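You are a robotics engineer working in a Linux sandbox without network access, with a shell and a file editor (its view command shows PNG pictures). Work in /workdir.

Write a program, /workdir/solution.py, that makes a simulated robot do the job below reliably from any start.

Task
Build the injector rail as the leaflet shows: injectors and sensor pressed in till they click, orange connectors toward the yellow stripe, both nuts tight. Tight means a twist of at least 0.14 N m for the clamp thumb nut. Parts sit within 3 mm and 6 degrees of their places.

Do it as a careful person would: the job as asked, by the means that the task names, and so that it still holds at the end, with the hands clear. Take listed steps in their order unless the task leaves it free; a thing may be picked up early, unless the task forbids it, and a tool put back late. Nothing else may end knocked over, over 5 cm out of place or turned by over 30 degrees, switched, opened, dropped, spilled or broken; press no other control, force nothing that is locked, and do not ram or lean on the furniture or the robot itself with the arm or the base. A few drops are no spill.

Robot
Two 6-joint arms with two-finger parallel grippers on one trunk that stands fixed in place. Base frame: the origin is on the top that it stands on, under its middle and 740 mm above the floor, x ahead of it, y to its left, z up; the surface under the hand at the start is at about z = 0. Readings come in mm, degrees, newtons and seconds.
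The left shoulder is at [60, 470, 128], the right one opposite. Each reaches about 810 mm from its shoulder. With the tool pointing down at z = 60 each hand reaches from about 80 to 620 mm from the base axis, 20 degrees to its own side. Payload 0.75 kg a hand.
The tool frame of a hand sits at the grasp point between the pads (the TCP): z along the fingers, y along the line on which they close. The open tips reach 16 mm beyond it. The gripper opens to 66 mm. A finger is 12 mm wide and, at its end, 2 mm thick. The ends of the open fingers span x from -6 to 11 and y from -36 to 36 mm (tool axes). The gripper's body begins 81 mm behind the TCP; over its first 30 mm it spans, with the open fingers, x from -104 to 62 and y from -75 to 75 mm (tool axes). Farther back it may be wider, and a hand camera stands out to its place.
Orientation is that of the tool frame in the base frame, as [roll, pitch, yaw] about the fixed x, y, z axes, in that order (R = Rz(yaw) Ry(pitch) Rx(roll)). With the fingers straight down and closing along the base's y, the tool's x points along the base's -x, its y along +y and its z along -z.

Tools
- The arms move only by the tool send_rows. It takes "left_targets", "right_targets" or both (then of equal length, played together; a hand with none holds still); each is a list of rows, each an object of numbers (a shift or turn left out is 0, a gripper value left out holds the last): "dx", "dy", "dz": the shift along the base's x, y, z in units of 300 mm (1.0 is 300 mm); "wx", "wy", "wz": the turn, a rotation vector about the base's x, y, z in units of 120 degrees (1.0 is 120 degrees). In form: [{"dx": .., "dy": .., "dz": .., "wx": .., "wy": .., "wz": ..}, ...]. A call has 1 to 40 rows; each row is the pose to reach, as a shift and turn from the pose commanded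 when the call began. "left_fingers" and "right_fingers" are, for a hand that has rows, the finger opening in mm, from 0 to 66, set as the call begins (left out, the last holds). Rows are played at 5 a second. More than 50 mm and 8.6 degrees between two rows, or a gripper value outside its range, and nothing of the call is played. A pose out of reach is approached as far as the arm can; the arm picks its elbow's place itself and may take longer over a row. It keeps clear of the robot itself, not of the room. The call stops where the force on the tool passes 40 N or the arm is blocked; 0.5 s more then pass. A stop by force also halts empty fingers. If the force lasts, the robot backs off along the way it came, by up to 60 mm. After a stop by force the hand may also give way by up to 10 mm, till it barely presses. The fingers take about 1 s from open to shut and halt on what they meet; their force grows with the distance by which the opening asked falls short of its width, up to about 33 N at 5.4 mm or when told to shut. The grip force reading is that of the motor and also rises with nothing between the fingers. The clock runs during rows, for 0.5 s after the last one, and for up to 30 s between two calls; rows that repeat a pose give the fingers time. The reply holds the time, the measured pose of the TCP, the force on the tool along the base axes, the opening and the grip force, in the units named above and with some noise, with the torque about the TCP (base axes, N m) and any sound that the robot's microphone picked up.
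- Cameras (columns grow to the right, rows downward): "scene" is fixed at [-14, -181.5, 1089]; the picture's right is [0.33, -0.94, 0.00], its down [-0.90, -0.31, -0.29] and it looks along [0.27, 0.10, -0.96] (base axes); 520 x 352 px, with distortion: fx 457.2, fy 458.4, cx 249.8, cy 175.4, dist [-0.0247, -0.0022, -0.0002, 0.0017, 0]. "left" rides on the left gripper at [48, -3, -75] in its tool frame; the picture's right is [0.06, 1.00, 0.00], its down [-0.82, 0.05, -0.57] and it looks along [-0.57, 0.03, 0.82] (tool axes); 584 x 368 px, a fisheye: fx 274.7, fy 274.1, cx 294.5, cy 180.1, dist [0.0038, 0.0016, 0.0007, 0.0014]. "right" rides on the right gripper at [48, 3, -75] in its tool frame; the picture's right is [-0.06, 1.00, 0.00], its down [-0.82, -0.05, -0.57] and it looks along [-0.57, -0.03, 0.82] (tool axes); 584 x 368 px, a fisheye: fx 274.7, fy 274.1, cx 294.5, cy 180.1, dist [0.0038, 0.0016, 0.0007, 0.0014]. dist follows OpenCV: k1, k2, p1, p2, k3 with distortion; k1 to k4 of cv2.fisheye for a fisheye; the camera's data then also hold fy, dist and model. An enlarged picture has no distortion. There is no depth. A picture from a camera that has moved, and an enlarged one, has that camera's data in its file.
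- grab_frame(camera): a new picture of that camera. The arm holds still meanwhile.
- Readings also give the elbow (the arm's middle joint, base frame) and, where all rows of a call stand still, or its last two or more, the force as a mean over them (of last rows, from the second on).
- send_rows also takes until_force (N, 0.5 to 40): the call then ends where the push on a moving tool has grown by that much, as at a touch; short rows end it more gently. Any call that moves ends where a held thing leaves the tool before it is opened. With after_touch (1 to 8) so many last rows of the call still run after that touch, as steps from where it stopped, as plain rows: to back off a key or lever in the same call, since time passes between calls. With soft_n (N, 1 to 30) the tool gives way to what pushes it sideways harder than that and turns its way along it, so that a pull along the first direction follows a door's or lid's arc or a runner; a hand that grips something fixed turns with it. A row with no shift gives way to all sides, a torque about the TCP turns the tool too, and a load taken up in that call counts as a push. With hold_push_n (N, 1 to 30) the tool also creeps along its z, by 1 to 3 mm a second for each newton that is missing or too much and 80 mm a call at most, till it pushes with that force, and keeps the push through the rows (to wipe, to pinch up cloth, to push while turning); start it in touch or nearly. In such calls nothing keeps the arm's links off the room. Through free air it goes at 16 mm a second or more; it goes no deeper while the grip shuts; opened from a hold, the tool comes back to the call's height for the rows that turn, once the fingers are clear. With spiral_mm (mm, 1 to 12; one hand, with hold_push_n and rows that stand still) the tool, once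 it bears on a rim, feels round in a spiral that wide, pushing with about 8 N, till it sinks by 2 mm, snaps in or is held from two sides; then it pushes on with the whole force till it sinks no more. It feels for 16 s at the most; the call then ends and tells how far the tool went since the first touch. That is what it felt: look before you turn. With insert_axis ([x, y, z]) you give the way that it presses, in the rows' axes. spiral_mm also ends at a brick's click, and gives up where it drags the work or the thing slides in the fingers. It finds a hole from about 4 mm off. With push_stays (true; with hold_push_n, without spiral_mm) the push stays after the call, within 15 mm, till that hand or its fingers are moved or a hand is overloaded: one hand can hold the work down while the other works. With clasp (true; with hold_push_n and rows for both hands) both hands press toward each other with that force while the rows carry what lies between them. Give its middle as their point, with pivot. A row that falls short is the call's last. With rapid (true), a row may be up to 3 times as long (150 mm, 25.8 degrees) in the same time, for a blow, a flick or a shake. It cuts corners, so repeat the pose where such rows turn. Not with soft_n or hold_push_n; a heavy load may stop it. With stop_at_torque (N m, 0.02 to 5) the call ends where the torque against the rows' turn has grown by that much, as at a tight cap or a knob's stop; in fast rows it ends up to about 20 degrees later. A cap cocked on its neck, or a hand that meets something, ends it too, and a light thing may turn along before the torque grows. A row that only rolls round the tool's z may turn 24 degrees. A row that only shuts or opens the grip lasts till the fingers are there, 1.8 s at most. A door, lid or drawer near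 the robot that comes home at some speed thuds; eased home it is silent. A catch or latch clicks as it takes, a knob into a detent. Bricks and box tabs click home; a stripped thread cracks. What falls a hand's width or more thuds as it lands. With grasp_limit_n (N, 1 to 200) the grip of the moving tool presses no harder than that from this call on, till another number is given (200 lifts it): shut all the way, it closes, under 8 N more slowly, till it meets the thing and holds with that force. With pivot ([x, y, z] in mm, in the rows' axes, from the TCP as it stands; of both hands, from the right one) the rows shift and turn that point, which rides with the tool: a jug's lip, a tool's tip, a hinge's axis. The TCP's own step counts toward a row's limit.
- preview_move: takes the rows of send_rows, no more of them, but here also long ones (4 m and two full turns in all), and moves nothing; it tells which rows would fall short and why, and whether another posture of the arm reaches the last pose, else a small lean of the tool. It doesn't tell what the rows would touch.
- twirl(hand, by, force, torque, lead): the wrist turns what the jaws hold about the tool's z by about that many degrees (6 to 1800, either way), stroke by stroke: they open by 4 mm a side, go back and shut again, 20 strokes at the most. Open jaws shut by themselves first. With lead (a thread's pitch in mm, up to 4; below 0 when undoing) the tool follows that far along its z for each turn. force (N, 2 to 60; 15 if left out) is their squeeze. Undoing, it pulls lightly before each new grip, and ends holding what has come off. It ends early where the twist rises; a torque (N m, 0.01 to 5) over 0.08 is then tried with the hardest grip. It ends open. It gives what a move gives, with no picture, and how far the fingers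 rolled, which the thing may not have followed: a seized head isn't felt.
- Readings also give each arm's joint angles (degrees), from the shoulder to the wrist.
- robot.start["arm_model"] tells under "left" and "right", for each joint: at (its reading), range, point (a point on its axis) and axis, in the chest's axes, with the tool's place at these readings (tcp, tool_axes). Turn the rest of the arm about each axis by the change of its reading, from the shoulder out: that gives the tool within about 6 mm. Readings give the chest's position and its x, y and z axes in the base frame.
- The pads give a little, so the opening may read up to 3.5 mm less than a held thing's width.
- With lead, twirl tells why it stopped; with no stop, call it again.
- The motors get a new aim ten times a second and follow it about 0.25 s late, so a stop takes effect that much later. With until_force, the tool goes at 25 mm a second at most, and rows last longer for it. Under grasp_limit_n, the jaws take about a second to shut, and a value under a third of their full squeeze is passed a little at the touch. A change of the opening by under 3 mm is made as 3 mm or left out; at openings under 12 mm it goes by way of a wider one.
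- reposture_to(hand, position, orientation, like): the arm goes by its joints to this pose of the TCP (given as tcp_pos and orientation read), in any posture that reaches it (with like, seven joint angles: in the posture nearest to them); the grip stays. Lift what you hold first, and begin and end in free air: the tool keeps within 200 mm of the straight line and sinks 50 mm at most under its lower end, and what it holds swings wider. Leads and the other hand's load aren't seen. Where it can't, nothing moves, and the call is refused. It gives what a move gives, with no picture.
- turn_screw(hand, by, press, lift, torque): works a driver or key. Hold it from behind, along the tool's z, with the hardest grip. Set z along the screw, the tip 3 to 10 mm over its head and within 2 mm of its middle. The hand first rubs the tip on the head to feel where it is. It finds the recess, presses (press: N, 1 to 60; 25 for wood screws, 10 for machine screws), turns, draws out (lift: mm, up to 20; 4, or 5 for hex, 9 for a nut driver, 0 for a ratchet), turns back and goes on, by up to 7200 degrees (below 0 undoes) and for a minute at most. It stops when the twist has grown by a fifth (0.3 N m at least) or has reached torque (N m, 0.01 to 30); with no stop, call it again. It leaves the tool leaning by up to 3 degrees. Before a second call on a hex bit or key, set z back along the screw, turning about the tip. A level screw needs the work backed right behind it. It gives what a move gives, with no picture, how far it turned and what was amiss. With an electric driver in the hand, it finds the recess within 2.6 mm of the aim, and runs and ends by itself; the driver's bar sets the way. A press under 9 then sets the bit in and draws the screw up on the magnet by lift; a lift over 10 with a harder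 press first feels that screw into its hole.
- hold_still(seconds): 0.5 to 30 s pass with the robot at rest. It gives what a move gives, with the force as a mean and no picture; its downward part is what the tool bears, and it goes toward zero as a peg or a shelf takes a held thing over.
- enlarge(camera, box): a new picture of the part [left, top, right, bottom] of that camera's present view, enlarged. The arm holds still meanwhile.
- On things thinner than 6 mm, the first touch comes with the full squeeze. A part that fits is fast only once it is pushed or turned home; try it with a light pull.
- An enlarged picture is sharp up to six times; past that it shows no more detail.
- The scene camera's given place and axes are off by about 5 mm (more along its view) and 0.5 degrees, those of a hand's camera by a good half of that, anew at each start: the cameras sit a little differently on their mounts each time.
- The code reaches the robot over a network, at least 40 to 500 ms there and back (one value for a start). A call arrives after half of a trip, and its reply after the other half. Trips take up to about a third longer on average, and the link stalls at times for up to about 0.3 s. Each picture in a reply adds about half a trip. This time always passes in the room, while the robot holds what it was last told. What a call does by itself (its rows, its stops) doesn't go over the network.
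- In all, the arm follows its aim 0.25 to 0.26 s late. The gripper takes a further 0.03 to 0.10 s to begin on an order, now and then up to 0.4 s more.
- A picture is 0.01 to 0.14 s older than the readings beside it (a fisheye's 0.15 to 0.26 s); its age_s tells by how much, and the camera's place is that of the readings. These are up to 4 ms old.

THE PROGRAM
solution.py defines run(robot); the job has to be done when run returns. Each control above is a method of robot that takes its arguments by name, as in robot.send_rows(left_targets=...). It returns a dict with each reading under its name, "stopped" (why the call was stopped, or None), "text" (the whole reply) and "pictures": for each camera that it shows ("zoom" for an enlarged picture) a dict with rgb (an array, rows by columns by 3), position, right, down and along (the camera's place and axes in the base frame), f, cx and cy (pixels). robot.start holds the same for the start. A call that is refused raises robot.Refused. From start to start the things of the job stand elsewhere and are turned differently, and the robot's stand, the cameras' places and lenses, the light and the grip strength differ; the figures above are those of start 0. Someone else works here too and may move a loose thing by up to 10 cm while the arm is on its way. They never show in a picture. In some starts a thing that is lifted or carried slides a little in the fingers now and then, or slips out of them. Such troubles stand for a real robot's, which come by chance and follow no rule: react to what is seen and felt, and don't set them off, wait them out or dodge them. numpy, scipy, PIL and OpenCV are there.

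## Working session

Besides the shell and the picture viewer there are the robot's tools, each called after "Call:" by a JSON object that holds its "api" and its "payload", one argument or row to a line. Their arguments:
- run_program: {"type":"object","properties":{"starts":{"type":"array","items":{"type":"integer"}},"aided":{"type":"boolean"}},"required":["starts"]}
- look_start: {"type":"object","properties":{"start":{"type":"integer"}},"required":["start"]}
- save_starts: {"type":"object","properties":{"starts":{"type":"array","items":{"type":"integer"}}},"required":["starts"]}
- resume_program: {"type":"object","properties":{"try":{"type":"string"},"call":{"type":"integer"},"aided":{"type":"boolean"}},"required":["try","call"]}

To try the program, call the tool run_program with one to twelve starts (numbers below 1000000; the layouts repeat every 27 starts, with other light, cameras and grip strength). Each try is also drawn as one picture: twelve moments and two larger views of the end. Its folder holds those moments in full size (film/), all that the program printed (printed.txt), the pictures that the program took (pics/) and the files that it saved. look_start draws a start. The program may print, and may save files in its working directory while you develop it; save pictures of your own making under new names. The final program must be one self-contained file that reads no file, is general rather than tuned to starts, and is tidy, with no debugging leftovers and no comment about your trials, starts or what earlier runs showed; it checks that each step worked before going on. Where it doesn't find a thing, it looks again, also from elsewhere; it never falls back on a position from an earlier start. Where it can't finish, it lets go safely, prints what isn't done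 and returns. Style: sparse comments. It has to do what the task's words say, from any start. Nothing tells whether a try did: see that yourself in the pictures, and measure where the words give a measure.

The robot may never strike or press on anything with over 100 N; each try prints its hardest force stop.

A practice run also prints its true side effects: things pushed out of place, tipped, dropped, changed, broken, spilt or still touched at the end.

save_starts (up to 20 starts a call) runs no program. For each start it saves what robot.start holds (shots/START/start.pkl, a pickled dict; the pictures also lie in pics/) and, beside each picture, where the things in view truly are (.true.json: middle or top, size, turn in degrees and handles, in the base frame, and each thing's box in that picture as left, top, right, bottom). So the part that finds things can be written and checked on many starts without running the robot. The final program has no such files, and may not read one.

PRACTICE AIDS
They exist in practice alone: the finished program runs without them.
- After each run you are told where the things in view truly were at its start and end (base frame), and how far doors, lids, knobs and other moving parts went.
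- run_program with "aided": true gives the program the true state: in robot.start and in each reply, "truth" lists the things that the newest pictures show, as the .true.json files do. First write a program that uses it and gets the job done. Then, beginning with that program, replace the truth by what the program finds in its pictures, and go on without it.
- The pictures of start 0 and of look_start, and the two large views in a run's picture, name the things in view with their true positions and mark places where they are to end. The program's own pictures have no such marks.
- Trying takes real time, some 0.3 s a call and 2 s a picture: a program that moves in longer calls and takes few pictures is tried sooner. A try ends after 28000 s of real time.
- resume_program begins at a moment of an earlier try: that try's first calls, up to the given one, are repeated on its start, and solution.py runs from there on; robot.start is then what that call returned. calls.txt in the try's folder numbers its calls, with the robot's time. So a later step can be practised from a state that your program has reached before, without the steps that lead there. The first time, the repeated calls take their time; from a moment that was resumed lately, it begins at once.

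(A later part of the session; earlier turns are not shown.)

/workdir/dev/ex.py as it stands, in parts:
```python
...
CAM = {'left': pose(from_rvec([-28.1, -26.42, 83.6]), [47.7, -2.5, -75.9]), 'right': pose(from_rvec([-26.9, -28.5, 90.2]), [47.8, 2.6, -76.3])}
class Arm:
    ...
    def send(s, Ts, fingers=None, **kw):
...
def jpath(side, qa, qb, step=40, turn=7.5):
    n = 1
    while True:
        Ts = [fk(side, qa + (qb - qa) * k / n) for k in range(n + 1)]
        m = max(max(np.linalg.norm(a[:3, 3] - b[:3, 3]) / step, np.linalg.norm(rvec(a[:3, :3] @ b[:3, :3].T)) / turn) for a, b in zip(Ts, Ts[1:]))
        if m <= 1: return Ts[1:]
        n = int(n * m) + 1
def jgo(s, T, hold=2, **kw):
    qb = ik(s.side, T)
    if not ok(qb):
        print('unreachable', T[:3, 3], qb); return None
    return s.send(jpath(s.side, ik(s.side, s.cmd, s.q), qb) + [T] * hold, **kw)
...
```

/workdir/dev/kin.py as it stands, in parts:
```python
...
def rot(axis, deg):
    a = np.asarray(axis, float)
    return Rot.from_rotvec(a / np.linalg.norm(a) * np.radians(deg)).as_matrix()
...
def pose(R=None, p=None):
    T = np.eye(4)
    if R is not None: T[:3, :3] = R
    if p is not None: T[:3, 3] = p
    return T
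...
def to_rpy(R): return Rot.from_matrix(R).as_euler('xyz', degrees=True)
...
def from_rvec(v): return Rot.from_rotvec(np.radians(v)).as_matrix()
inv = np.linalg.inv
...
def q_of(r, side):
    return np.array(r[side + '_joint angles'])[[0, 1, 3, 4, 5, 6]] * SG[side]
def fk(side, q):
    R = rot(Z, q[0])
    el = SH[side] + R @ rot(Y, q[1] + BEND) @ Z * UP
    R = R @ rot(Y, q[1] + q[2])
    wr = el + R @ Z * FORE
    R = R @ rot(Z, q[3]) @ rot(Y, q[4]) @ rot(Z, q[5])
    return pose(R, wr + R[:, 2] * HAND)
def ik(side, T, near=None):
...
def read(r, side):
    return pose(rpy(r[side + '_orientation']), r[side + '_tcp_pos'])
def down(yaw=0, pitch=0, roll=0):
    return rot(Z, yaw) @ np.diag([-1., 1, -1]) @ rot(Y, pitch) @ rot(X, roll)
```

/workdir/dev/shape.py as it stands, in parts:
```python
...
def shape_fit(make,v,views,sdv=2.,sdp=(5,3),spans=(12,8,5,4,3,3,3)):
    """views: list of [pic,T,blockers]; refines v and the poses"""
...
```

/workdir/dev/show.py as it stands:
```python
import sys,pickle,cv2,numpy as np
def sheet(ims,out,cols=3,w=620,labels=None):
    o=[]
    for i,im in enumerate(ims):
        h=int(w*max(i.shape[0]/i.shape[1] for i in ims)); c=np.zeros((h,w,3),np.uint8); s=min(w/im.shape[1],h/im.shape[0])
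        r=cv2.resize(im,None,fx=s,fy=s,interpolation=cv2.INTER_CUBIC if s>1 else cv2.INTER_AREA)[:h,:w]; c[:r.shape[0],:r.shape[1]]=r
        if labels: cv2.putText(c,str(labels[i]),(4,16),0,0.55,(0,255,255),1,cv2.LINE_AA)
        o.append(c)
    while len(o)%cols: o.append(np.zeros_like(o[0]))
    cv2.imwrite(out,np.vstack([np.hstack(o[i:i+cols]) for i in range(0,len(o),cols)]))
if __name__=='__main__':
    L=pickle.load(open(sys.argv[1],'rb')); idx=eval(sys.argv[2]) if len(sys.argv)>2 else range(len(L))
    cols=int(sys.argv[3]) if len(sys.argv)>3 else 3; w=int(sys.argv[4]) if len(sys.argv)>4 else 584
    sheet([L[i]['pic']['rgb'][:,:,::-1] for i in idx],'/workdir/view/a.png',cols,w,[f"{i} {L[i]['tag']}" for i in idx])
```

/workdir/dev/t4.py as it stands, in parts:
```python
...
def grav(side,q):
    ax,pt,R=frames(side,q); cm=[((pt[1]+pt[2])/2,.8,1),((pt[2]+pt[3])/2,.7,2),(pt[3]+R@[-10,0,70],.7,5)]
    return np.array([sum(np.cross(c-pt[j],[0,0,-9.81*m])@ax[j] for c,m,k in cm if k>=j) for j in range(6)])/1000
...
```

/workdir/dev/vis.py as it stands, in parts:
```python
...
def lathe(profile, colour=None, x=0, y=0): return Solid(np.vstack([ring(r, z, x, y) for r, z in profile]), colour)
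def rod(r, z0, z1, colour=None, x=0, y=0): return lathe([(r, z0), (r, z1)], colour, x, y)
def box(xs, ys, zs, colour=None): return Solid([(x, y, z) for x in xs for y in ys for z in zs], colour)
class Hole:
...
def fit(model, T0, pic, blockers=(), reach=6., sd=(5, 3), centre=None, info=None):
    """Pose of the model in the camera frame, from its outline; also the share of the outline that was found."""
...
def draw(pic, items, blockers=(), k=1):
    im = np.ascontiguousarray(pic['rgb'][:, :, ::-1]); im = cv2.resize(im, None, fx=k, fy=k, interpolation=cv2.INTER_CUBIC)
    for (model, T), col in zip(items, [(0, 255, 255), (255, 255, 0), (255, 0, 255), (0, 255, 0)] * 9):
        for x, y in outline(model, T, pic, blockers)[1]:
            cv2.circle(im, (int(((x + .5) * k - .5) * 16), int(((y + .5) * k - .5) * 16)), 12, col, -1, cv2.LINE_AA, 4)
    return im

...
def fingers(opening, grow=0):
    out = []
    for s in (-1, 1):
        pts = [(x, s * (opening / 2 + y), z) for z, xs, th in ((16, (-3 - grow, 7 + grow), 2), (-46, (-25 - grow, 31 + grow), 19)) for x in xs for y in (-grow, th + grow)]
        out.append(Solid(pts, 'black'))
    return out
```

View /workdir/view/a.png

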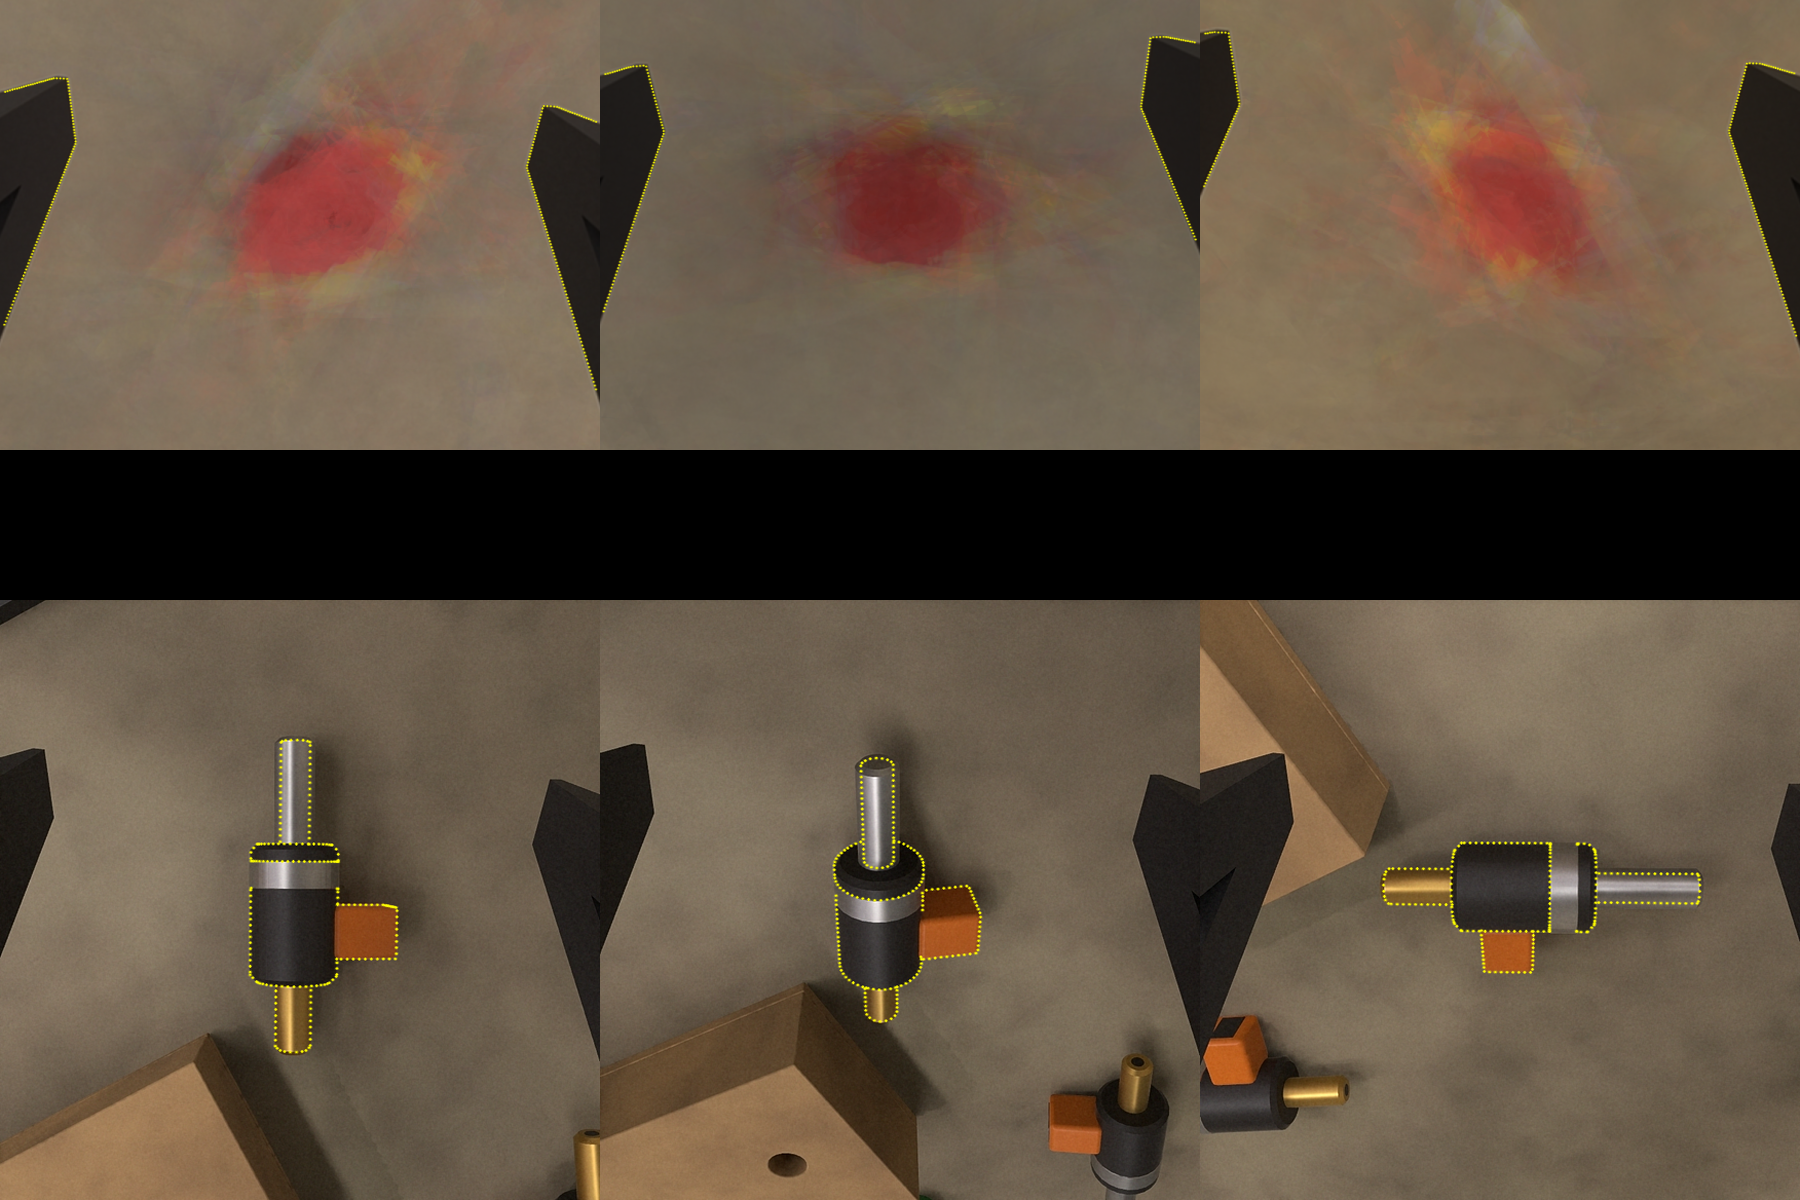

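```bash
cd /workdir/dev; cat > t8.py <<'E'
from shape import *
L=pickle.load(open('/workdir/runs/006_start4/log.pkl','rb'))
def C_of(l):
    s=l['side']; dq,m={'left':([-0.92,0.57,-0.72,-0.03,-1.16,4.17],[-0.53,-2.17,-6.13,-0.12,-0.22,-0.1]),'right':([1.22,0.13,-0.03,-3.25,-0.79,2.23],[0.46,1.68,0.93,-0.06,-0.09,-0.04])}[s]
    return fk(s,ik(s,read(l['r'],s),q_of(l['r'],s))+dq)@CAM[s]@pose(from_rvec(m[3:]),m[:3])
def lying(p,yaw,side,z=11,L=39):
    R=rot(Z,yaw)@rot(Y,90)@rot(Z,side)
    return pose(R,np.array([p[0],p[1],z])-R@[0,0,L])
def sensor(v):
    rs,z1,rc,z2,rb,z3,rt,f,g=v
    return [lathe([(rs-1,0),(rs,1),(rs,z1)],'brass'),lathe([(rc-.6,z1),(rc,z1+.6),(rc,z2-.6),(rc-.6,z2)],'brass'),lathe([(rb-f,z2),(rb,z2+f),(rb,z3-g),(rb-g,z3)],'blue'),lathe([(rt,z3),(rt,45.5),(rt-.5,46)],'black')]
def nut(v):
    r,z,r2,h=v
    return [lathe([(r-.5,z),(r,z+.5),(r,15.5),(r-.5,16)],'brass'),rod(r2,0,z),Hole(h,16,'port')]
def bar(v):
    w,h,k,s=v
    return [box((-106,106),(-w,w),(0,8),'steel')]+[Hole(h,8,'light',x) for x in (-60,-20,20,60)]+[Hole(k,8,'light',x) for x in (-s,s)]
import vis
f0=vis.feature
def feature(pic,colour):
    if colour=='steel':
        im=np.log(cv2.GaussianBlur(pic['rgb'].astype('f4'),(0,0),.8)+12); pic.setdefault('maps',{}); return (im[...,2]-im[...,0])*3
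    return f0(pic,colour)
vis.feature=feature
ims=[]
for name,make,v,Tw,idx,sdv in (('sensor',sensor,[4.8,14,10,19,10.5,39,6,2,2],lying((248,-77),16-90,0,10.5,23),(14,16),2),('nut',nut,[11,4,8,3.2],pose(None,[286,-131,0]),(18,20),np.array([.1,2,1,1])),('bar',bar,[11,5,3.5,95],pose(rot(Z,-125),[147,-259,0]),(22,24,21),2)):
    V=[]
    for i in idx:
        l=L[i]; T0=inv(C_of(l))@Tw; B=[(fingers(66,1.5),inv(CAM['right']))]
        best=max((fit(make(v),T0@pose(rot(X,a),[0,0,46*(a>0)]),l['pic'],B,reach=12,sd=(4,3 if name!='nut' else .5)) for a in ((0,180) if name=='sensor' else (0,))),key=lambda a:a[1])
        print(name,best[1]); V.append([l['pic'],best[0],B])
    v=shape_fit(make,v,V,sdv,(5,1))
    ims+=[draw(K,[(make(v),T)],B) for K,T,B in V[:2]]
sheet(ims,'/workdir/view/a.png',3,584)
E
python3 t8.py
```

```text
sensor 0.3015075376884422
sensor 0.2561576354679803
fit [ 5.67 14.37  8.76 18.35 10.11 38.89  6.01  3.14  1.22] sd [0.71 1.   0.51 0.8  0.18 0.83 1.96 0.38 0.43] inl 0.5025125628140703
nut 0.8811881188118812
nut 0.9047619047619048
fit [11.    4.72  8.    3.33] sd [0.09 0.39 1.   0.07] inl 0.9174757281553398
bar 0.8848167539267016
bar 0.6682692307692307
bar 0.9431818181818182
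fit [11.33  5.37  3.52 93.94] sd [0.1  0.12 0.17 0.29] inl 0.9113043478260869
```

View /workdir/view/a.png

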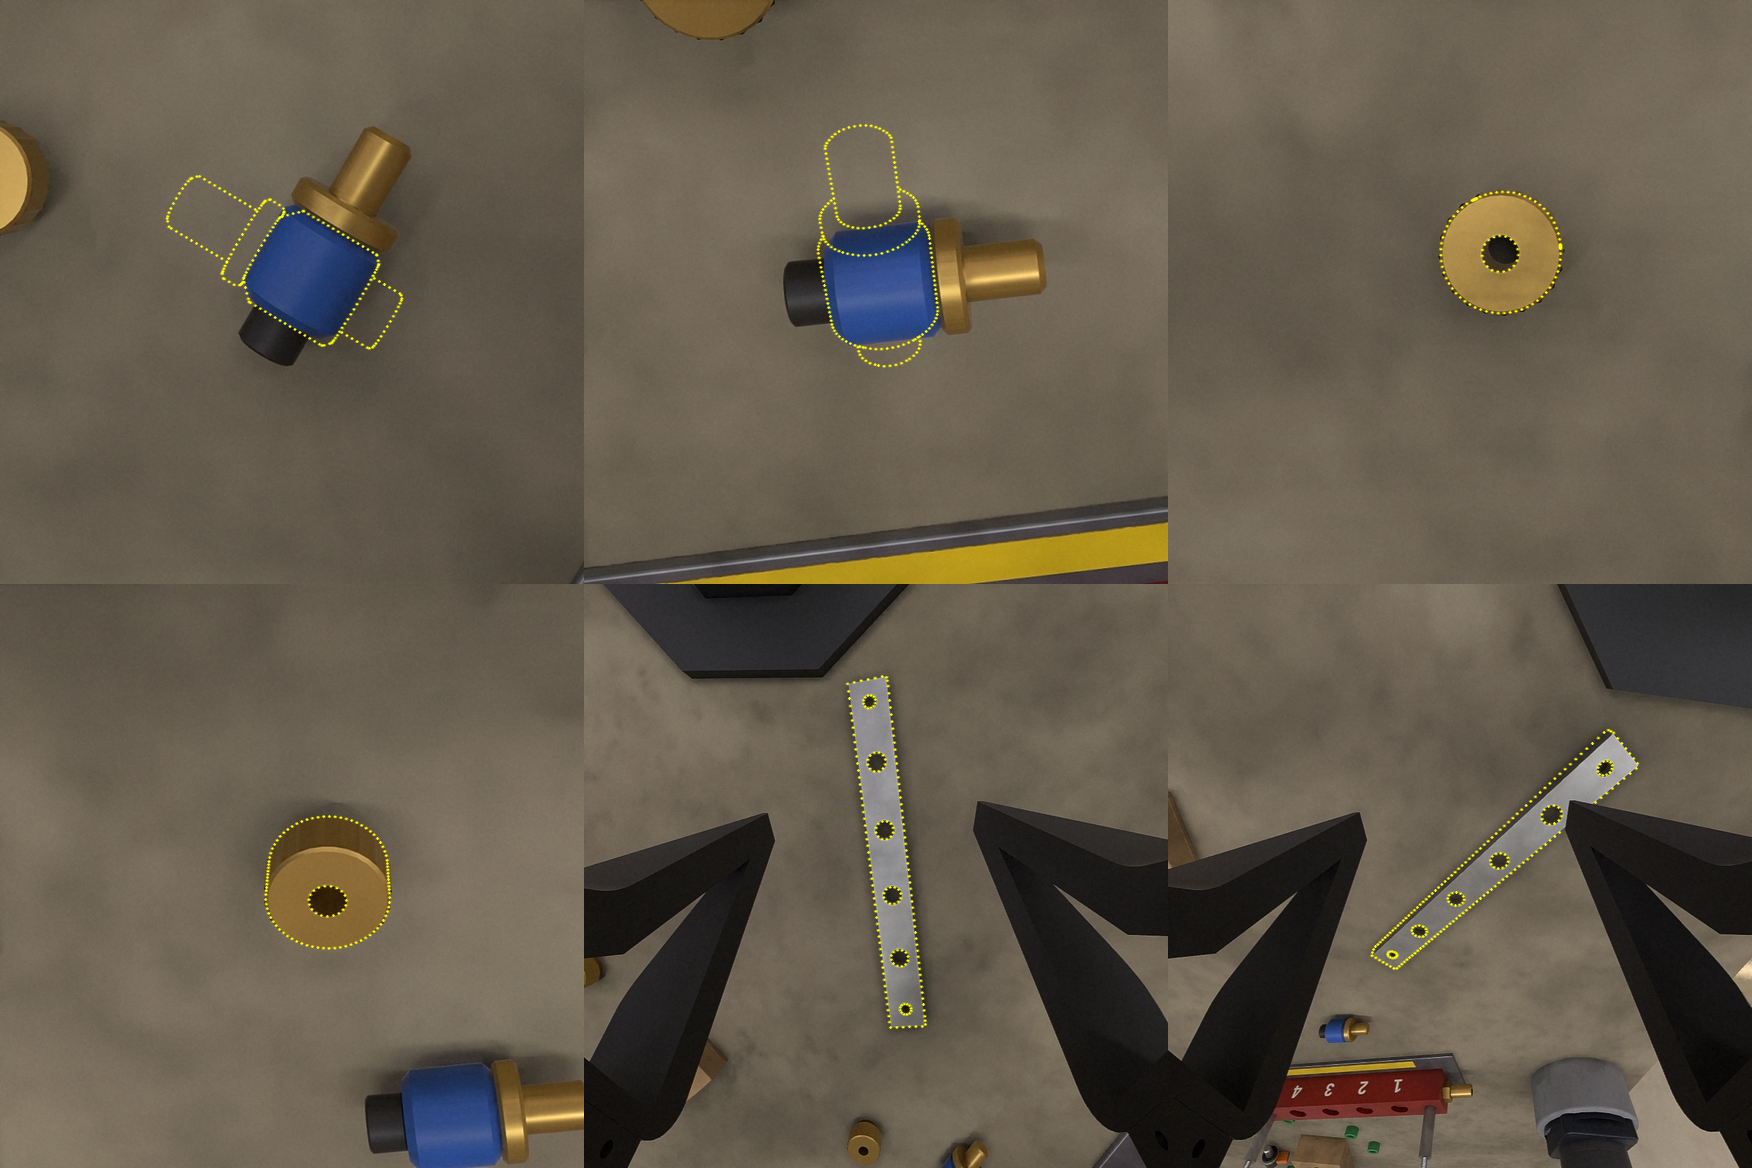

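```bash
cd /workdir/dev; sed -i 's/16-90,0,10.5,23/16,0,10.5,23/' t8.py; python3 t8.py | head -3
```

```text
sensor 0.67
sensor 0.6666666666666666
fit [ 4.89 14.25 10.35 19.04 10.34 38.19  5.9   1.97  2.29] sd [0.06 0.11 0.1  0.11 0.06 0.14 0.08 0.22 0.22] inl 0.875609756097561
```

```bash
cd /workdir/dev; cat > t9.py <<'E'
from t4 import *
O=pickle.load(open('fits.pkl','rb'))
for run in ('008_start4','008_start15','008_start24'):
    for side in ('left','right'):
        D=[o for o in O if o['run']==run and o['side']==side]
        for o in D:
            o['qr']=ik(side,read(o['r'],side),q_of(o['r'],side)); o['g']=grav(side,o['qr']); o['qc']=ik(side,o['cmd'],o['qr']); o['e']=o['qc']-o['qr']
        B=np.array([o['e'] for o in D[36:]])
        up=np.array([B[2*j,j] for j in range(6)]); dn=np.array([B[2*j+1,j] for j in range(6)])
        print(run,side,'half band',(up-dn)/2,'mid',(up+dn)/2,'g',D[36]['g'])
        E=np.array([o['e'] for o in D[1:36]]); S=np.sign(np.diff([o['qc'] for o in D[:36]],axis=0)); G=np.array([o['g'] for o in D[1:36]])
        out=[]
        for j in range(6):
            A=np.c_[S[:,j],G[:,j],np.ones(35)]; x=np.linalg.lstsq(A,E[:,j],rcond=1e-4)[0]; out.append(np.r_[x,(A@x-E[:,j]).std()])
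        out=np.array(out).T; print('     sign',out[0],'g',out[1],'c',out[2],'rms',out[3])
E
python3 t9.py
```

```text
008_start4 left half band [0.23 0.61 0.33 0.26 0.37 0.31] mid [-0.05  0.36 -0.39  0.09 -0.23 -0.04] g [ 0.    2.13  3.    0.22  0.08 -0.02]
     sign [ 0.18  1.01  0.02  0.23 -0.23  0.09] g [ 0.   -0.49 -2.51 -1.45 -4.68 -4.94] c [ 0.02  1.68  8.43  0.11 -1.19  0.09] rms [0.25 0.77 1.59 0.77 1.14 0.73]
008_start4 right half band [0.12 1.18 0.58 0.15 0.29 0.19] mid [ 0.23 -0.68 -0.46 -0.27 -0.21  0.12] g [ 0.    5.68  3.14 -0.03  0.05  0.  ]
     sign [0.1  1.23 0.31 0.21 0.09 0.06] g [  0.    -0.51   0.58  -0.42  -4.64 -30.44] c [ 0.12  1.84 -1.11 -0.06 -0.63  0.06] rms [0.29 0.73 1.19 0.93 1.07 0.66]
008_start15 left half band [-0.04  1.2   0.33  0.05  0.15  0.05] mid [-0.83 -0.07  0.32  1.09 -1.63 -0.96] g [ 0.    3.58  3.03  0.2   0.12 -0.02]
     sign [ 0.19  1.01  0.09  0.2  -0.33  0.03] g [  0.    -0.14  -1.59   2.23 -10.68 -20.28] c [-0.06 -0.27  6.17 -0.08 -1.01  0.03] rms [0.45 0.96 1.79 1.18 1.44 1.03]
008_start15 right half band [-0.07  0.73  0.28 -0.01  0.28 -0.13] mid [ 1.    0.08  0.33 -2.4  -1.49  3.21] g [ 0.    2.37  3.09  0.02  0.26 -0.02]
     sign [ 0.05  1.27  0.23 -0.15  0.14  0.04] g [  0.    -0.6   -1.68  -4.08   1.69 -16.88] c [ 0.11  2.26  5.95 -0.33 -1.34  0.04] rms [0.39 0.58 1.18 0.98 1.22 0.98]
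008_start24 left half band [0.14 1.04 0.19 0.23 0.64 0.12] mid [-0.56 -0.83  0.19  1.14 -1.26  0.03] g [ 0.    6.67  3.1   0.26  0.02 -0.03]
     sign [ 0.14  0.8   0.05  0.42 -0.36  0.1 ] g [  0.    -0.31  -3.5    3.38  -8.49 -19.34] c [-0.08  0.94 12.03 -0.17 -1.4   0.1 ] rms [0.5  1.46 2.88 1.1  2.14 0.9 ]
008_start24 right half band [0.13 0.93 0.73 0.12 0.39 0.16] mid [ 0.56 -0.62  0.16 -0.83 -0.84  0.49] g [ 0.    4.56  3.07 -0.02 -0.01  0.  ]
     sign [0.11 0.84 0.18 0.32 0.23 0.06] g [  0.    -0.28  -1.55   0.5    0.86 -10.57] c [ 0.05  0.72  5.43 -0.02 -1.24  0.06] rms [0.41 0.7  1.09 0.9  1.08 0.73]
```

```bash
cd /workdir; cat > solution.py <<'E'
import sys; sys.path.insert(0,'/workdir/dev')
from ex import *
def run(robot):
    A=Arm(robot,'right')
    def show(tag):
        q=ik('right',A.T,A.q); print(f"{tag:10s} t{A.r['time_s']:.1f} e",ik('right',A.cmd,q)-q,'dp',A.cmd[:3,3]-A.T[:3,3],'F',A.r['right_force'], [k for k in A.r if 'right' in k and k.count('_')==0 and 'allow' not in k], A.r['stopped'])
    def dither():
        T=A.cmd.copy(); q=ik('right',T,A.q); amp=np.array([.5,2,1.2,1,1,1])
        A.send([fk('right',q+amp*s*(1-k/9)) for k in range(9) for s in ((-1)**k,)*2]+[T]*3)
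    show('start'); dither(); show('dither')
    for T in (pose(down(40),[300,-200,150]),pose(down(100,20),[300,-50,150]),pose(down(-60,-20),[250,-400,100]),pose(down(40),[300,-200,150])):
        A.jgo(T,hold=2); show('move'); A.r=robot.hold_still(seconds=1); show('wait'); A.r=robot.hold_still(seconds=3); show('wait'); dither(); show('dither')
    T=pose(down(40),[300,-200,170])
    A.r=robot.reposture_to(hand='right',position=T[:3,3].tolist(),orientation=to_rpy(T[:3,:3]).tolist()); A.cmd=T; show('reposture'); dither(); show('dither')
    q=ik('right',T)
    for j in range(6):
        tr=[]
        for d in (3,2.5,2,1.5,1,.5,0,-.5,-1,-1.5,-2,-1.5,-1,-.5,0,.5,1,0):
            A.send([fk('right',q+np.eye(6)[j]*d)]*2); tr.append((ik('right',A.T,A.q)-q)[j])
        print(j,np.array(tr))
E
cat > dev/p.sh <<'E'
#!/bin/bash
ls -d /workdir/runs/* | tail -${1:-1}
E
```

```text
(no output)
```

Call:
{"api": "run_program", "payload": {
  "starts": [15]
}}

```text
start 15: the program ran to its end; ended at 168 s after 127 calls; force stops 1, the hardest at 40 N; side effects: none; picture: runs/009_start15/film.png
truly, at the start (base frame, mm): injector rail body middle [280.0, -42.0, 45.0], turned -90.0 degrees; injector seal middle [89.0, 207.0, 6.0], turned 158.0 degrees; injector seal middle [400.0, 319.0, 6.0], turned 29.0 degrees; injector seal middle [194.0, 39.0, 6.0], turned 57.0 degrees; injector seal middle [379.0, 84.0, 6.0], turned -118.0 degrees; clamp bar middle [236.0, -240.0, 4.0], turned -5.0 degrees; gas injector middle [221.0, 241.0, 10.0], turned 170.0 degrees; gas injector middle [375.0, -25.0, 10.0], turned -164.0 degrees; gas injector middle [476.0, 249.0, 10.0], turned -163.0 degrees; gas injector middle [177.0, -76.0, 10.0], turned -24.0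 degrees; clamp thumb nut middle [466.0, -371.0, 8.0], turned 101.0 degrees; clamp thumb nut middle [174.0, -148.0, 8.0], turned -41.0 degrees; pressure sensor middle [87.0, -228.0, 11.0], turned 112.0 degrees; injector block middle [315.0, 250.0, 16.0], turned -90.0 degrees; leaflet middle [529.0, -125.0, 133.0], turned -88.0 degrees; sensor block middle [360.0, -360.0, 10.0], turned -90.0 degrees
truly, at the end (base frame, mm): injector rail body middle [280.0, -42.0, 45.0], turned -90.0 degrees; injector seal middle [89.0, 207.0, 6.0], turned 158.0 degrees; injector seal middle [400.0, 319.0, 6.0], turned 29.0 degrees; injector seal middle [194.0, 39.0, 6.0], turned 57.0 degrees; injector seal middle [379.0, 84.0, 6.0], turned -118.0 degrees; clamp bar middle [236.0, -240.0, 4.0], turned -5.0 degrees; gas injector middle [221.0, 241.0, 10.0], turned 170.0 degrees; gas injector middle [375.0, -25.0, 10.0], turned -164.0 degrees; gas injector middle [476.0, 249.0, 10.0], turned -163.0 degrees; gas injector middle [177.0, -76.0, 10.0], turned -24.0 degrees; clamp thumb nut middle [466.0, -371.0, 8.0], turned 101.0 degrees; clamp thumb nut middle [174.0, -148.0, 8.0], turned -41.0 degrees; pressure sensor middle [87.0, -228.0, 11.0], turned 112.0 degrees; sensor block middle [360.0, -360.0, 10.0], turned -90.0 degrees; leaflet middle [529.0, -125.0, 133.0], turned -88.0 degrees; injector block middle [315.0, 250.0, 16.0], turned -90.0 degrees
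are from after the stop) (hand on the other arm); the commanded pose is now the measured one
move       t19.4 e [ 0. -0.  0.  0.  0.  0.] dp [0. 0. 0.] F [5.9, 8.3, 2.6] ['right hand out of reach, approached as far as the arm can', 'stopped in row 11 (right hand)'] stopped in row 11 (right hand): the force on the tool passed its limit at 40 N (the readings are from after the stop) (hand on the other arm); the commanded pose is now the measured one
wait       t21.0 e [ 0.03  0.06 -0.1   0.01  0.04  0.02] dp [-0.1  0.3  0. ] F [3.2, 5.4, 0.7] [] None
wait       t24.6 e [ 0.02  0.11 -0.14  0.07  0.06 -0.06] dp [-0.2  0.5 -0.3] F [3.0, 4.9, 0.2] [] None
dither     t29.3 e [ 0.03  0.44 -0.5  -0.01  0.17 -0.18] dp [ 0.5  1.2 -1.2] F [1.9, 3.6, -1.5] [] None
move       t34.5 e [-1.46 -0.35  2.38  0.61 -5.19 -0.72] dp [  2.3   1.1 -12.4] F [5.0, 5.3, 1.1] [] None
wait       t36.1 e [-1.43 -0.38  2.38  0.58 -5.25 -0.7 ] dp [  2.5   1.3 -12.3] F [3.9, 4.9, 0.5] [] None
wait       t39.6 e [-1.34 -0.32  2.27  0.59 -5.21 -0.72] dp [  2.7   1.9 -12. ] F [3.6, 4.8, 0.4] [] None
dither     t44.4 e [-1.22  0.5   2.1   0.71 -5.25 -0.78] dp [  2.9   3.1 -14.1] F [-3.8, -2.3, -1.7] [] None
move       t48.4 e [-0.38  2.11 -0.13  1.44 -0.91 -1.53] dp [  1.3   5.2 -12.6] F [-4.5, -6.1, -3.1] [] None
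wait       t49.9 e [-0.42  2.05 -0.01  1.44 -0.96 -1.56] dp [  1.2   4.8 -12.8] F [-4.0, -5.4, -2.1] [] None
wait       t53.5 e [-0.41  2.03  0.05  1.36 -0.89 -1.53] dp [  1.    4.2 -13. ] F [-2.7, -4.1, -1.1] [] None
dither     t58.2 e [-0.78  1.12  0.55  1.56 -1.12 -1.75] dp [ 0.9  1.6 -9.9] F [-0.5, -2.1, -1.6] [] None
reposture  t59.1 e [-0.15 -0.   -0.88  0.13  0.35 -0.18] dp [2.2 1.7 4.5] F [-5.0, -5.1, -3.7] [] None
dither     t63.8 e [-0.06 -0.94 -0.19 -0.08 -0.07 -0.05] dp [ 0.8 -0.1  6.9] F [2.8, 3.1, 2.5] [] None
0 [ 2.72  2.62  2.07  1.61  1.14  0.68  0.21 -0.34 -0.82 -1.32 -1.81 -1.82 -1.32 -0.8  -0.27  0.22  0.76  0.14]
1 [ 2.98  3.05  3.03  3.01  2.81  2.64  1.98  1.39  1.12  0.78 -0.04 -0.08 -0.06 -0.11  0.09  0.44  0.95  0.93]
2 [ 3.24  3.24  3.12  2.41  1.83  1.23  0.58  0.18 -0.57 -0.8  -1.3  -1.33 -1.16 -0.45  0.03  0.62  0.89  0.85]
3 [ 2.91  2.51  1.97  1.54  1.1   0.69  0.28 -0.54 -0.85 -1.25 -1.68 -1.68 -1.16 -0.76 -0.22  0.08  1.    0.08]
4 [ 2.81  2.53  2.32  2.01  1.06  0.86  0.21 -0.06 -0.68 -1.18 -1.71 -1.72 -1.12 -0.83 -0.3   0.17  0.7   0.6 ]
5 [ 2.99  2.66  2.27  1.67  1.18  0.87  0.29 -0.31 -0.61 -1.2  -1.79 -1.79 -1.42 -0.53 -0.23  0.16  0.75  0.16]
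```

```bash
cd /workdir; head -8 runs/009_start15/printed.txt | cut -c1-300
cat > solution.py <<'E'
import sys; sys.path.insert(0,'/workdir/dev')
from ex import *
def run(robot):
    A=Arm(robot,'right'); Arm(robot,'left').jgo(pose(down(),[300,470,250]))
    f=open('out.txt','w')
    def show(tag):
        q=ik('right',A.T,A.q); print(f"{tag:10s} t{A.r['time_s']:.1f} e",ik('right',A.cmd,q)-q,'dp',A.cmd[:3,3]-A.T[:3,3],'F',A.r['right_force'], [k for k in A.r if 'right' in k and k.count('_')==0 and 'allow' not in k], A.r['stopped'],file=f)
    def dither():
        T=A.cmd.copy(); q=ik('right',T,A.q); amp=np.array([.5,2,1.2,1,1,1])
        A.send([fk('right',q+amp*s*(1-k/9)) for k in range(9) for s in ((-1)**k,)*2]+[T]*3)
    show('start'); dither(); show('dither')
    T1,T2,T3=pose(down(40),[300,-200,150]),pose(down(100,10),[300,-100,150]),pose(down(-60,-20),[250,-400,100])
    for T in (T1,T2,T1,T3,T1):
        A.jgo(T,hold=2); show('move'); dither(); show('dither')
    for T in (T3,T1,T3,T1):
        A.send(jpath('right',ik('right',A.cmd,A.q),ik('right',T),20,4)+[T]*5); show('slow'); dither(); show('dither')
    for T in (T3,T1,T3,T1):
        A.r=robot.reposture_to(hand='right',position=T[:3,3].tolist(),orientation=to_rpy(T[:3,:3]).tolist()); A.cmd=T; show('reposture'); dither(); show('dither')
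    f.close()
E
```

```text
start      t0.0 e [ 0.  0. -0.  0. -0.  0.] dp [0. 0. 0.] F [-1.0, -0.1, -1.1] [] None
dither     t4.8 e [-0.13 -0.18 -0.15  0.1  -0.11 -0.31] dp [0.7 0.  2. ] F [-0.5, -0.1, -0.5] [] None
move       t6.9 e [ 0.39 -0.78 -0.05 -0.82 -0.47  0.3 ] dp [1.3 1.  5.1] F [6.9, 7.1, 1.4] [] None
wait       t8.5 e [ 0.39 -0.75 -0.07 -0.82 -0.49  0.29] dp [1.4 1.1 5. ] F [4.8, 6.5, 0.3] [] None
wait       t12.0 e [ 0.45 -0.66 -0.13 -0.92 -0.49  0.38] dp [1.6 1.4 4.8] F [4.3, 4.5, 0.3] [] None
dither     t16.8 e [ 0.39  0.05 -0.44 -0.64 -0.43  0.55] dp [2.2 2.9 1.9] F [-0.7, 0.0, -0.8] [] None
STOP stopped in row 11 (right hand): the force on the tool passed its limit at 40 N (the readings are from after the stop) (hand on the other arm); the commanded pose is now the measured one
move       t19.4 e [ 0. -0.  0.  0.  0.  0.] dp [0. 0. 0.] F [5.9, 8.3, 2.6] ['right hand out of reach, approached as far as the arm can', 'stopped in row 11 (right hand)'] stopped in row 11 (right hand): the force on the tool passed its limit at 40 N (the readings are from after the stop) (hand on 
```

Call:
{"api": "run_program", "payload": {
  "starts": [15]
}}

```text
start 15: the program ran to its end; ended at 122 s after 28 calls; force stops 0; side effects: none; picture: runs/010_start15/film.png
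truly, at the start (base frame, mm): injector rail body middle [280.0, -42.0, 45.0], turned -90.0 degrees; injector seal middle [89.0, 207.0, 6.0], turned 158.0 degrees; injector seal middle [400.0, 319.0, 6.0], turned 29.0 degrees; injector seal middle [194.0, 39.0, 6.0], turned 57.0 degrees; injector seal middle [379.0, 84.0, 6.0], turned -118.0 degrees; clamp bar middle [236.0, -240.0, 4.0], turned -5.0 degrees; gas injector middle [221.0, 241.0, 10.0], turned 170.0 degrees; gas injector middle [375.0, -25.0, 10.0], turned -164.0 degrees; gas injector middle [476.0, 249.0, 10.0], turned -163.0 degrees; gas injector middle [177.0, -76.0, 10.0], turned -24.0 degrees; clamp thumb nut middle [466.0, -371.0, 8.0], turned 101.0 degrees; clamp thumb nut middle [174.0, -148.0, 8.0], turned -41.0 degrees; pressure sensor middle [87.0, -228.0, 11.0], turned 112.0 degrees; injector block middle [315.0, 250.0, 16.0], turned -90.0 degrees; leaflet middle [529.0, -125.0, 133.0], turned -88.0 degrees; sensor block middle [360.0, -360.0, 10.0], turned -90.0 degrees
truly, at the end (base frame, mm): injector rail body middle [280.0, -42.0, 45.0], turned -90.0 degrees; injector seal middle [89.0, 207.0, 6.0], turned 158.0 degrees; injector seal middle [400.0, 319.0, 6.0], turned 29.0 degrees; injector seal middle [194.0, 39.0, 6.0], turned 57.0 degrees; injector seal middle [379.0, 84.0, 6.0], turned -118.0 degrees; clamp bar middle [236.0, -240.0, 4.0], turned -5.0 degrees; gas injector middle [221.0, 241.0, 10.0], turned 170.0 degrees; gas injector middle [375.0, -25.0, 10.0], turned -164.0 degrees; gas injector middle [476.0, 249.0, 10.0], turned -163.0 degrees; gas injector middle [177.0, -76.0, 10.0], turned -24.0 degrees; clamp thumb nut middle [466.0, -371.0, 8.0], turned 101.0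 degrees; clamp thumb nut middle [174.0, -148.0, 8.0], turned -41.0 degrees; pressure sensor middle [87.0, -228.0, 11.0], turned 112.0 degrees; sensor block middle [360.0, -360.0, 10.0], turned -90.0 degrees; leaflet middle [529.0, -125.0, 133.0], turned -88.0 degrees; injector block middle [315.0, 250.0, 16.0], turned -90.0 degrees
```

```bash
cd /workdir; cut -c1-220 runs/010_start15/out.txt
```

```text
start      t0.0 e [ 0.  0. -0.  0. -0.  0.] dp [0. 0. 0.] F [-1.0, -0.1, -1.1] [] None
dither     t8.3 e [-0.19 -0.14 -0.12 -0.03 -0.02 -0.39] dp [ 1.2 -0.8  1.6] F [0.1, -0.5, -0.4] [] None
move       t10.5 e [ 0.17 -1.14  0.35 -0.74 -0.62 -0.05] dp [ 1.1 -0.9  5.4] F [6.5, 7.1, 0.6] [] None
dither     t15.2 e [ 0.37  0.36 -0.36 -0.61 -0.63  0.42] dp [ 2.5  3.2 -0.5] F [-0.9, -1.0, -1.0] [] None
move       t18.0 e [ 0.67  0.27 -0.19 -1.15 -0.92  0.45] dp [ 1.2  4.3 -1.2] F [-5.5, -9.3, -3.9] [] None
dither     t22.8 e [ 0.4  -1.01  0.59 -1.12 -1.32  0.61] dp [1.7 1.3 4.7] F [0.4, 1.7, -1.1] [] None
move       t25.5 e [ 0.01 -0.89  0.11 -0.41 -0.58  0.21] dp [1.8 0.  5. ] F [6.4, 7.3, 1.4] [] None
dither     t30.3 e [ 0.34 -0.09 -0.29 -0.85 -0.41  0.45] dp [2.4 1.6 2. ] F [0.1, 0.2, -1.9] [] None
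move       t34.5 e [-0.83  0.36  0.35  0.2  -1.37 -0.33] dp [ 2.1 -0.2 -3.5] F [4.3, 3.9, 1.2] [] None
dither     t39.2 e [-0.75  0.95  0.15  0.47 -1.47 -0.4 ] dp [ 2.2  1.4 -4.9] F [1.9, 2.0, 0.8] [] None
move       t43.2 e [ 0.5   1.18 -0.98 -0.58  0.09  0.35] dp [ 2.4  4.4 -2.4] F [-4.7, -7.0, -1.5] [] None
dither     t48.0 e [ 0.47  0.19 -0.23 -0.83 -0.66  0.77] dp [ 2.2  2.7 -0.1] F [-0.3, -0.9, -1.2] [] None
slow       t55.0 e [-0.59  0.38  0.27  0.19 -1.39  0.25] dp [ 2.2  0.9 -3.2] F [5.0, 6.1, 0.1] [] None
dither     t59.8 e [-0.74  0.94  0.14  0.56 -1.22 -0.35] dp [ 1.5  1.  -4.8] F [-0.3, -0.8, -0.6] [] None
slow       t66.8 e [ 0.48  0.84 -0.45 -0.71 -0.29  0.26] dp [ 1.9  3.  -3. ] F [-4.8, -4.8, -3.3] [] None
dither     t71.5 e [ 0.32  0.08  0.06 -0.58 -0.56  0.36] dp [ 1.1  1.3 -0.8] F [-1.0, -1.7, -2.1] [] None
slow       t78.5 e [-0.61  0.18  0.29  0.39 -1.04  0.18] dp [ 0.9  0.3 -2.7] F [5.0, 4.4, -0.5] [] None
dither     t83.3 e [-0.71  0.74 -0.02  0.54 -1.38 -0.16] dp [ 2.6  2.1 -3.5] F [0.0, 1.1, -1.8] [] None
slow       t90.2 e [ 0.44  0.88 -0.44 -0.6  -0.26  0.29] dp [ 1.7  3.  -3.3] F [-4.1, -4.6, -1.8] [] None
dither     t95.0 e [ 0.43 -0.07 -0.22 -0.73 -0.42  0.51] dp [1.5 2.  1.5] F [3.4, 2.6, 1.2] [] None
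reposture  t97.0 e [-0.18 -1.47  0.39 -0.46 -0.4   0.31] dp [ 1.1 -1.4  3.5] F [4.2, 5.0, -0.1] [] None
dither     t101.8 e [ 0.16 -0.45 -0.33 -0.12  0.06  0.31] dp [1.6 1.5 3.1] F [-3.9, -1.7, -2.0] [] None
reposture  t103.8 e [ 0.12  0.05 -0.95  0.23  0.36 -0.24] dp [1.1 3.5 4.5] F [-5.1, -5.8, -3.7] [] None
dither     t108.6 e [ 0.06 -0.94 -0.19 -0.08 -0.07  0.08] dp [0.5 0.7 6.9] F [2.0, 2.0, 0.8] [] None
reposture  t110.7 e [-0.08 -1.24  0.21 -0.37 -0.17  0.29] dp [ 0.9 -0.9  3.5] F [5.0, 5.3, 0.6] [] None
dither     t115.4 e [-0.18 -0.31 -0.31 -0.    0.01 -0.38] dp [1.7 0.6 2.4] F [-0.7, -0.2, 1.1] [] None
reposture  t117.5 e [ 0.29 -0.02 -0.91  0.01  0.32 -0.31] dp [0.8 3.7 4.7] F [-4.9, -6.1, -3.3] [] None
dither     t122.2 e [ 0.01 -1.37  0.08 -0.12 -0.21  0.04] dp [ 0.2 -0.3  8.2] F [3.0, 3.2, -0.3] [] None
```

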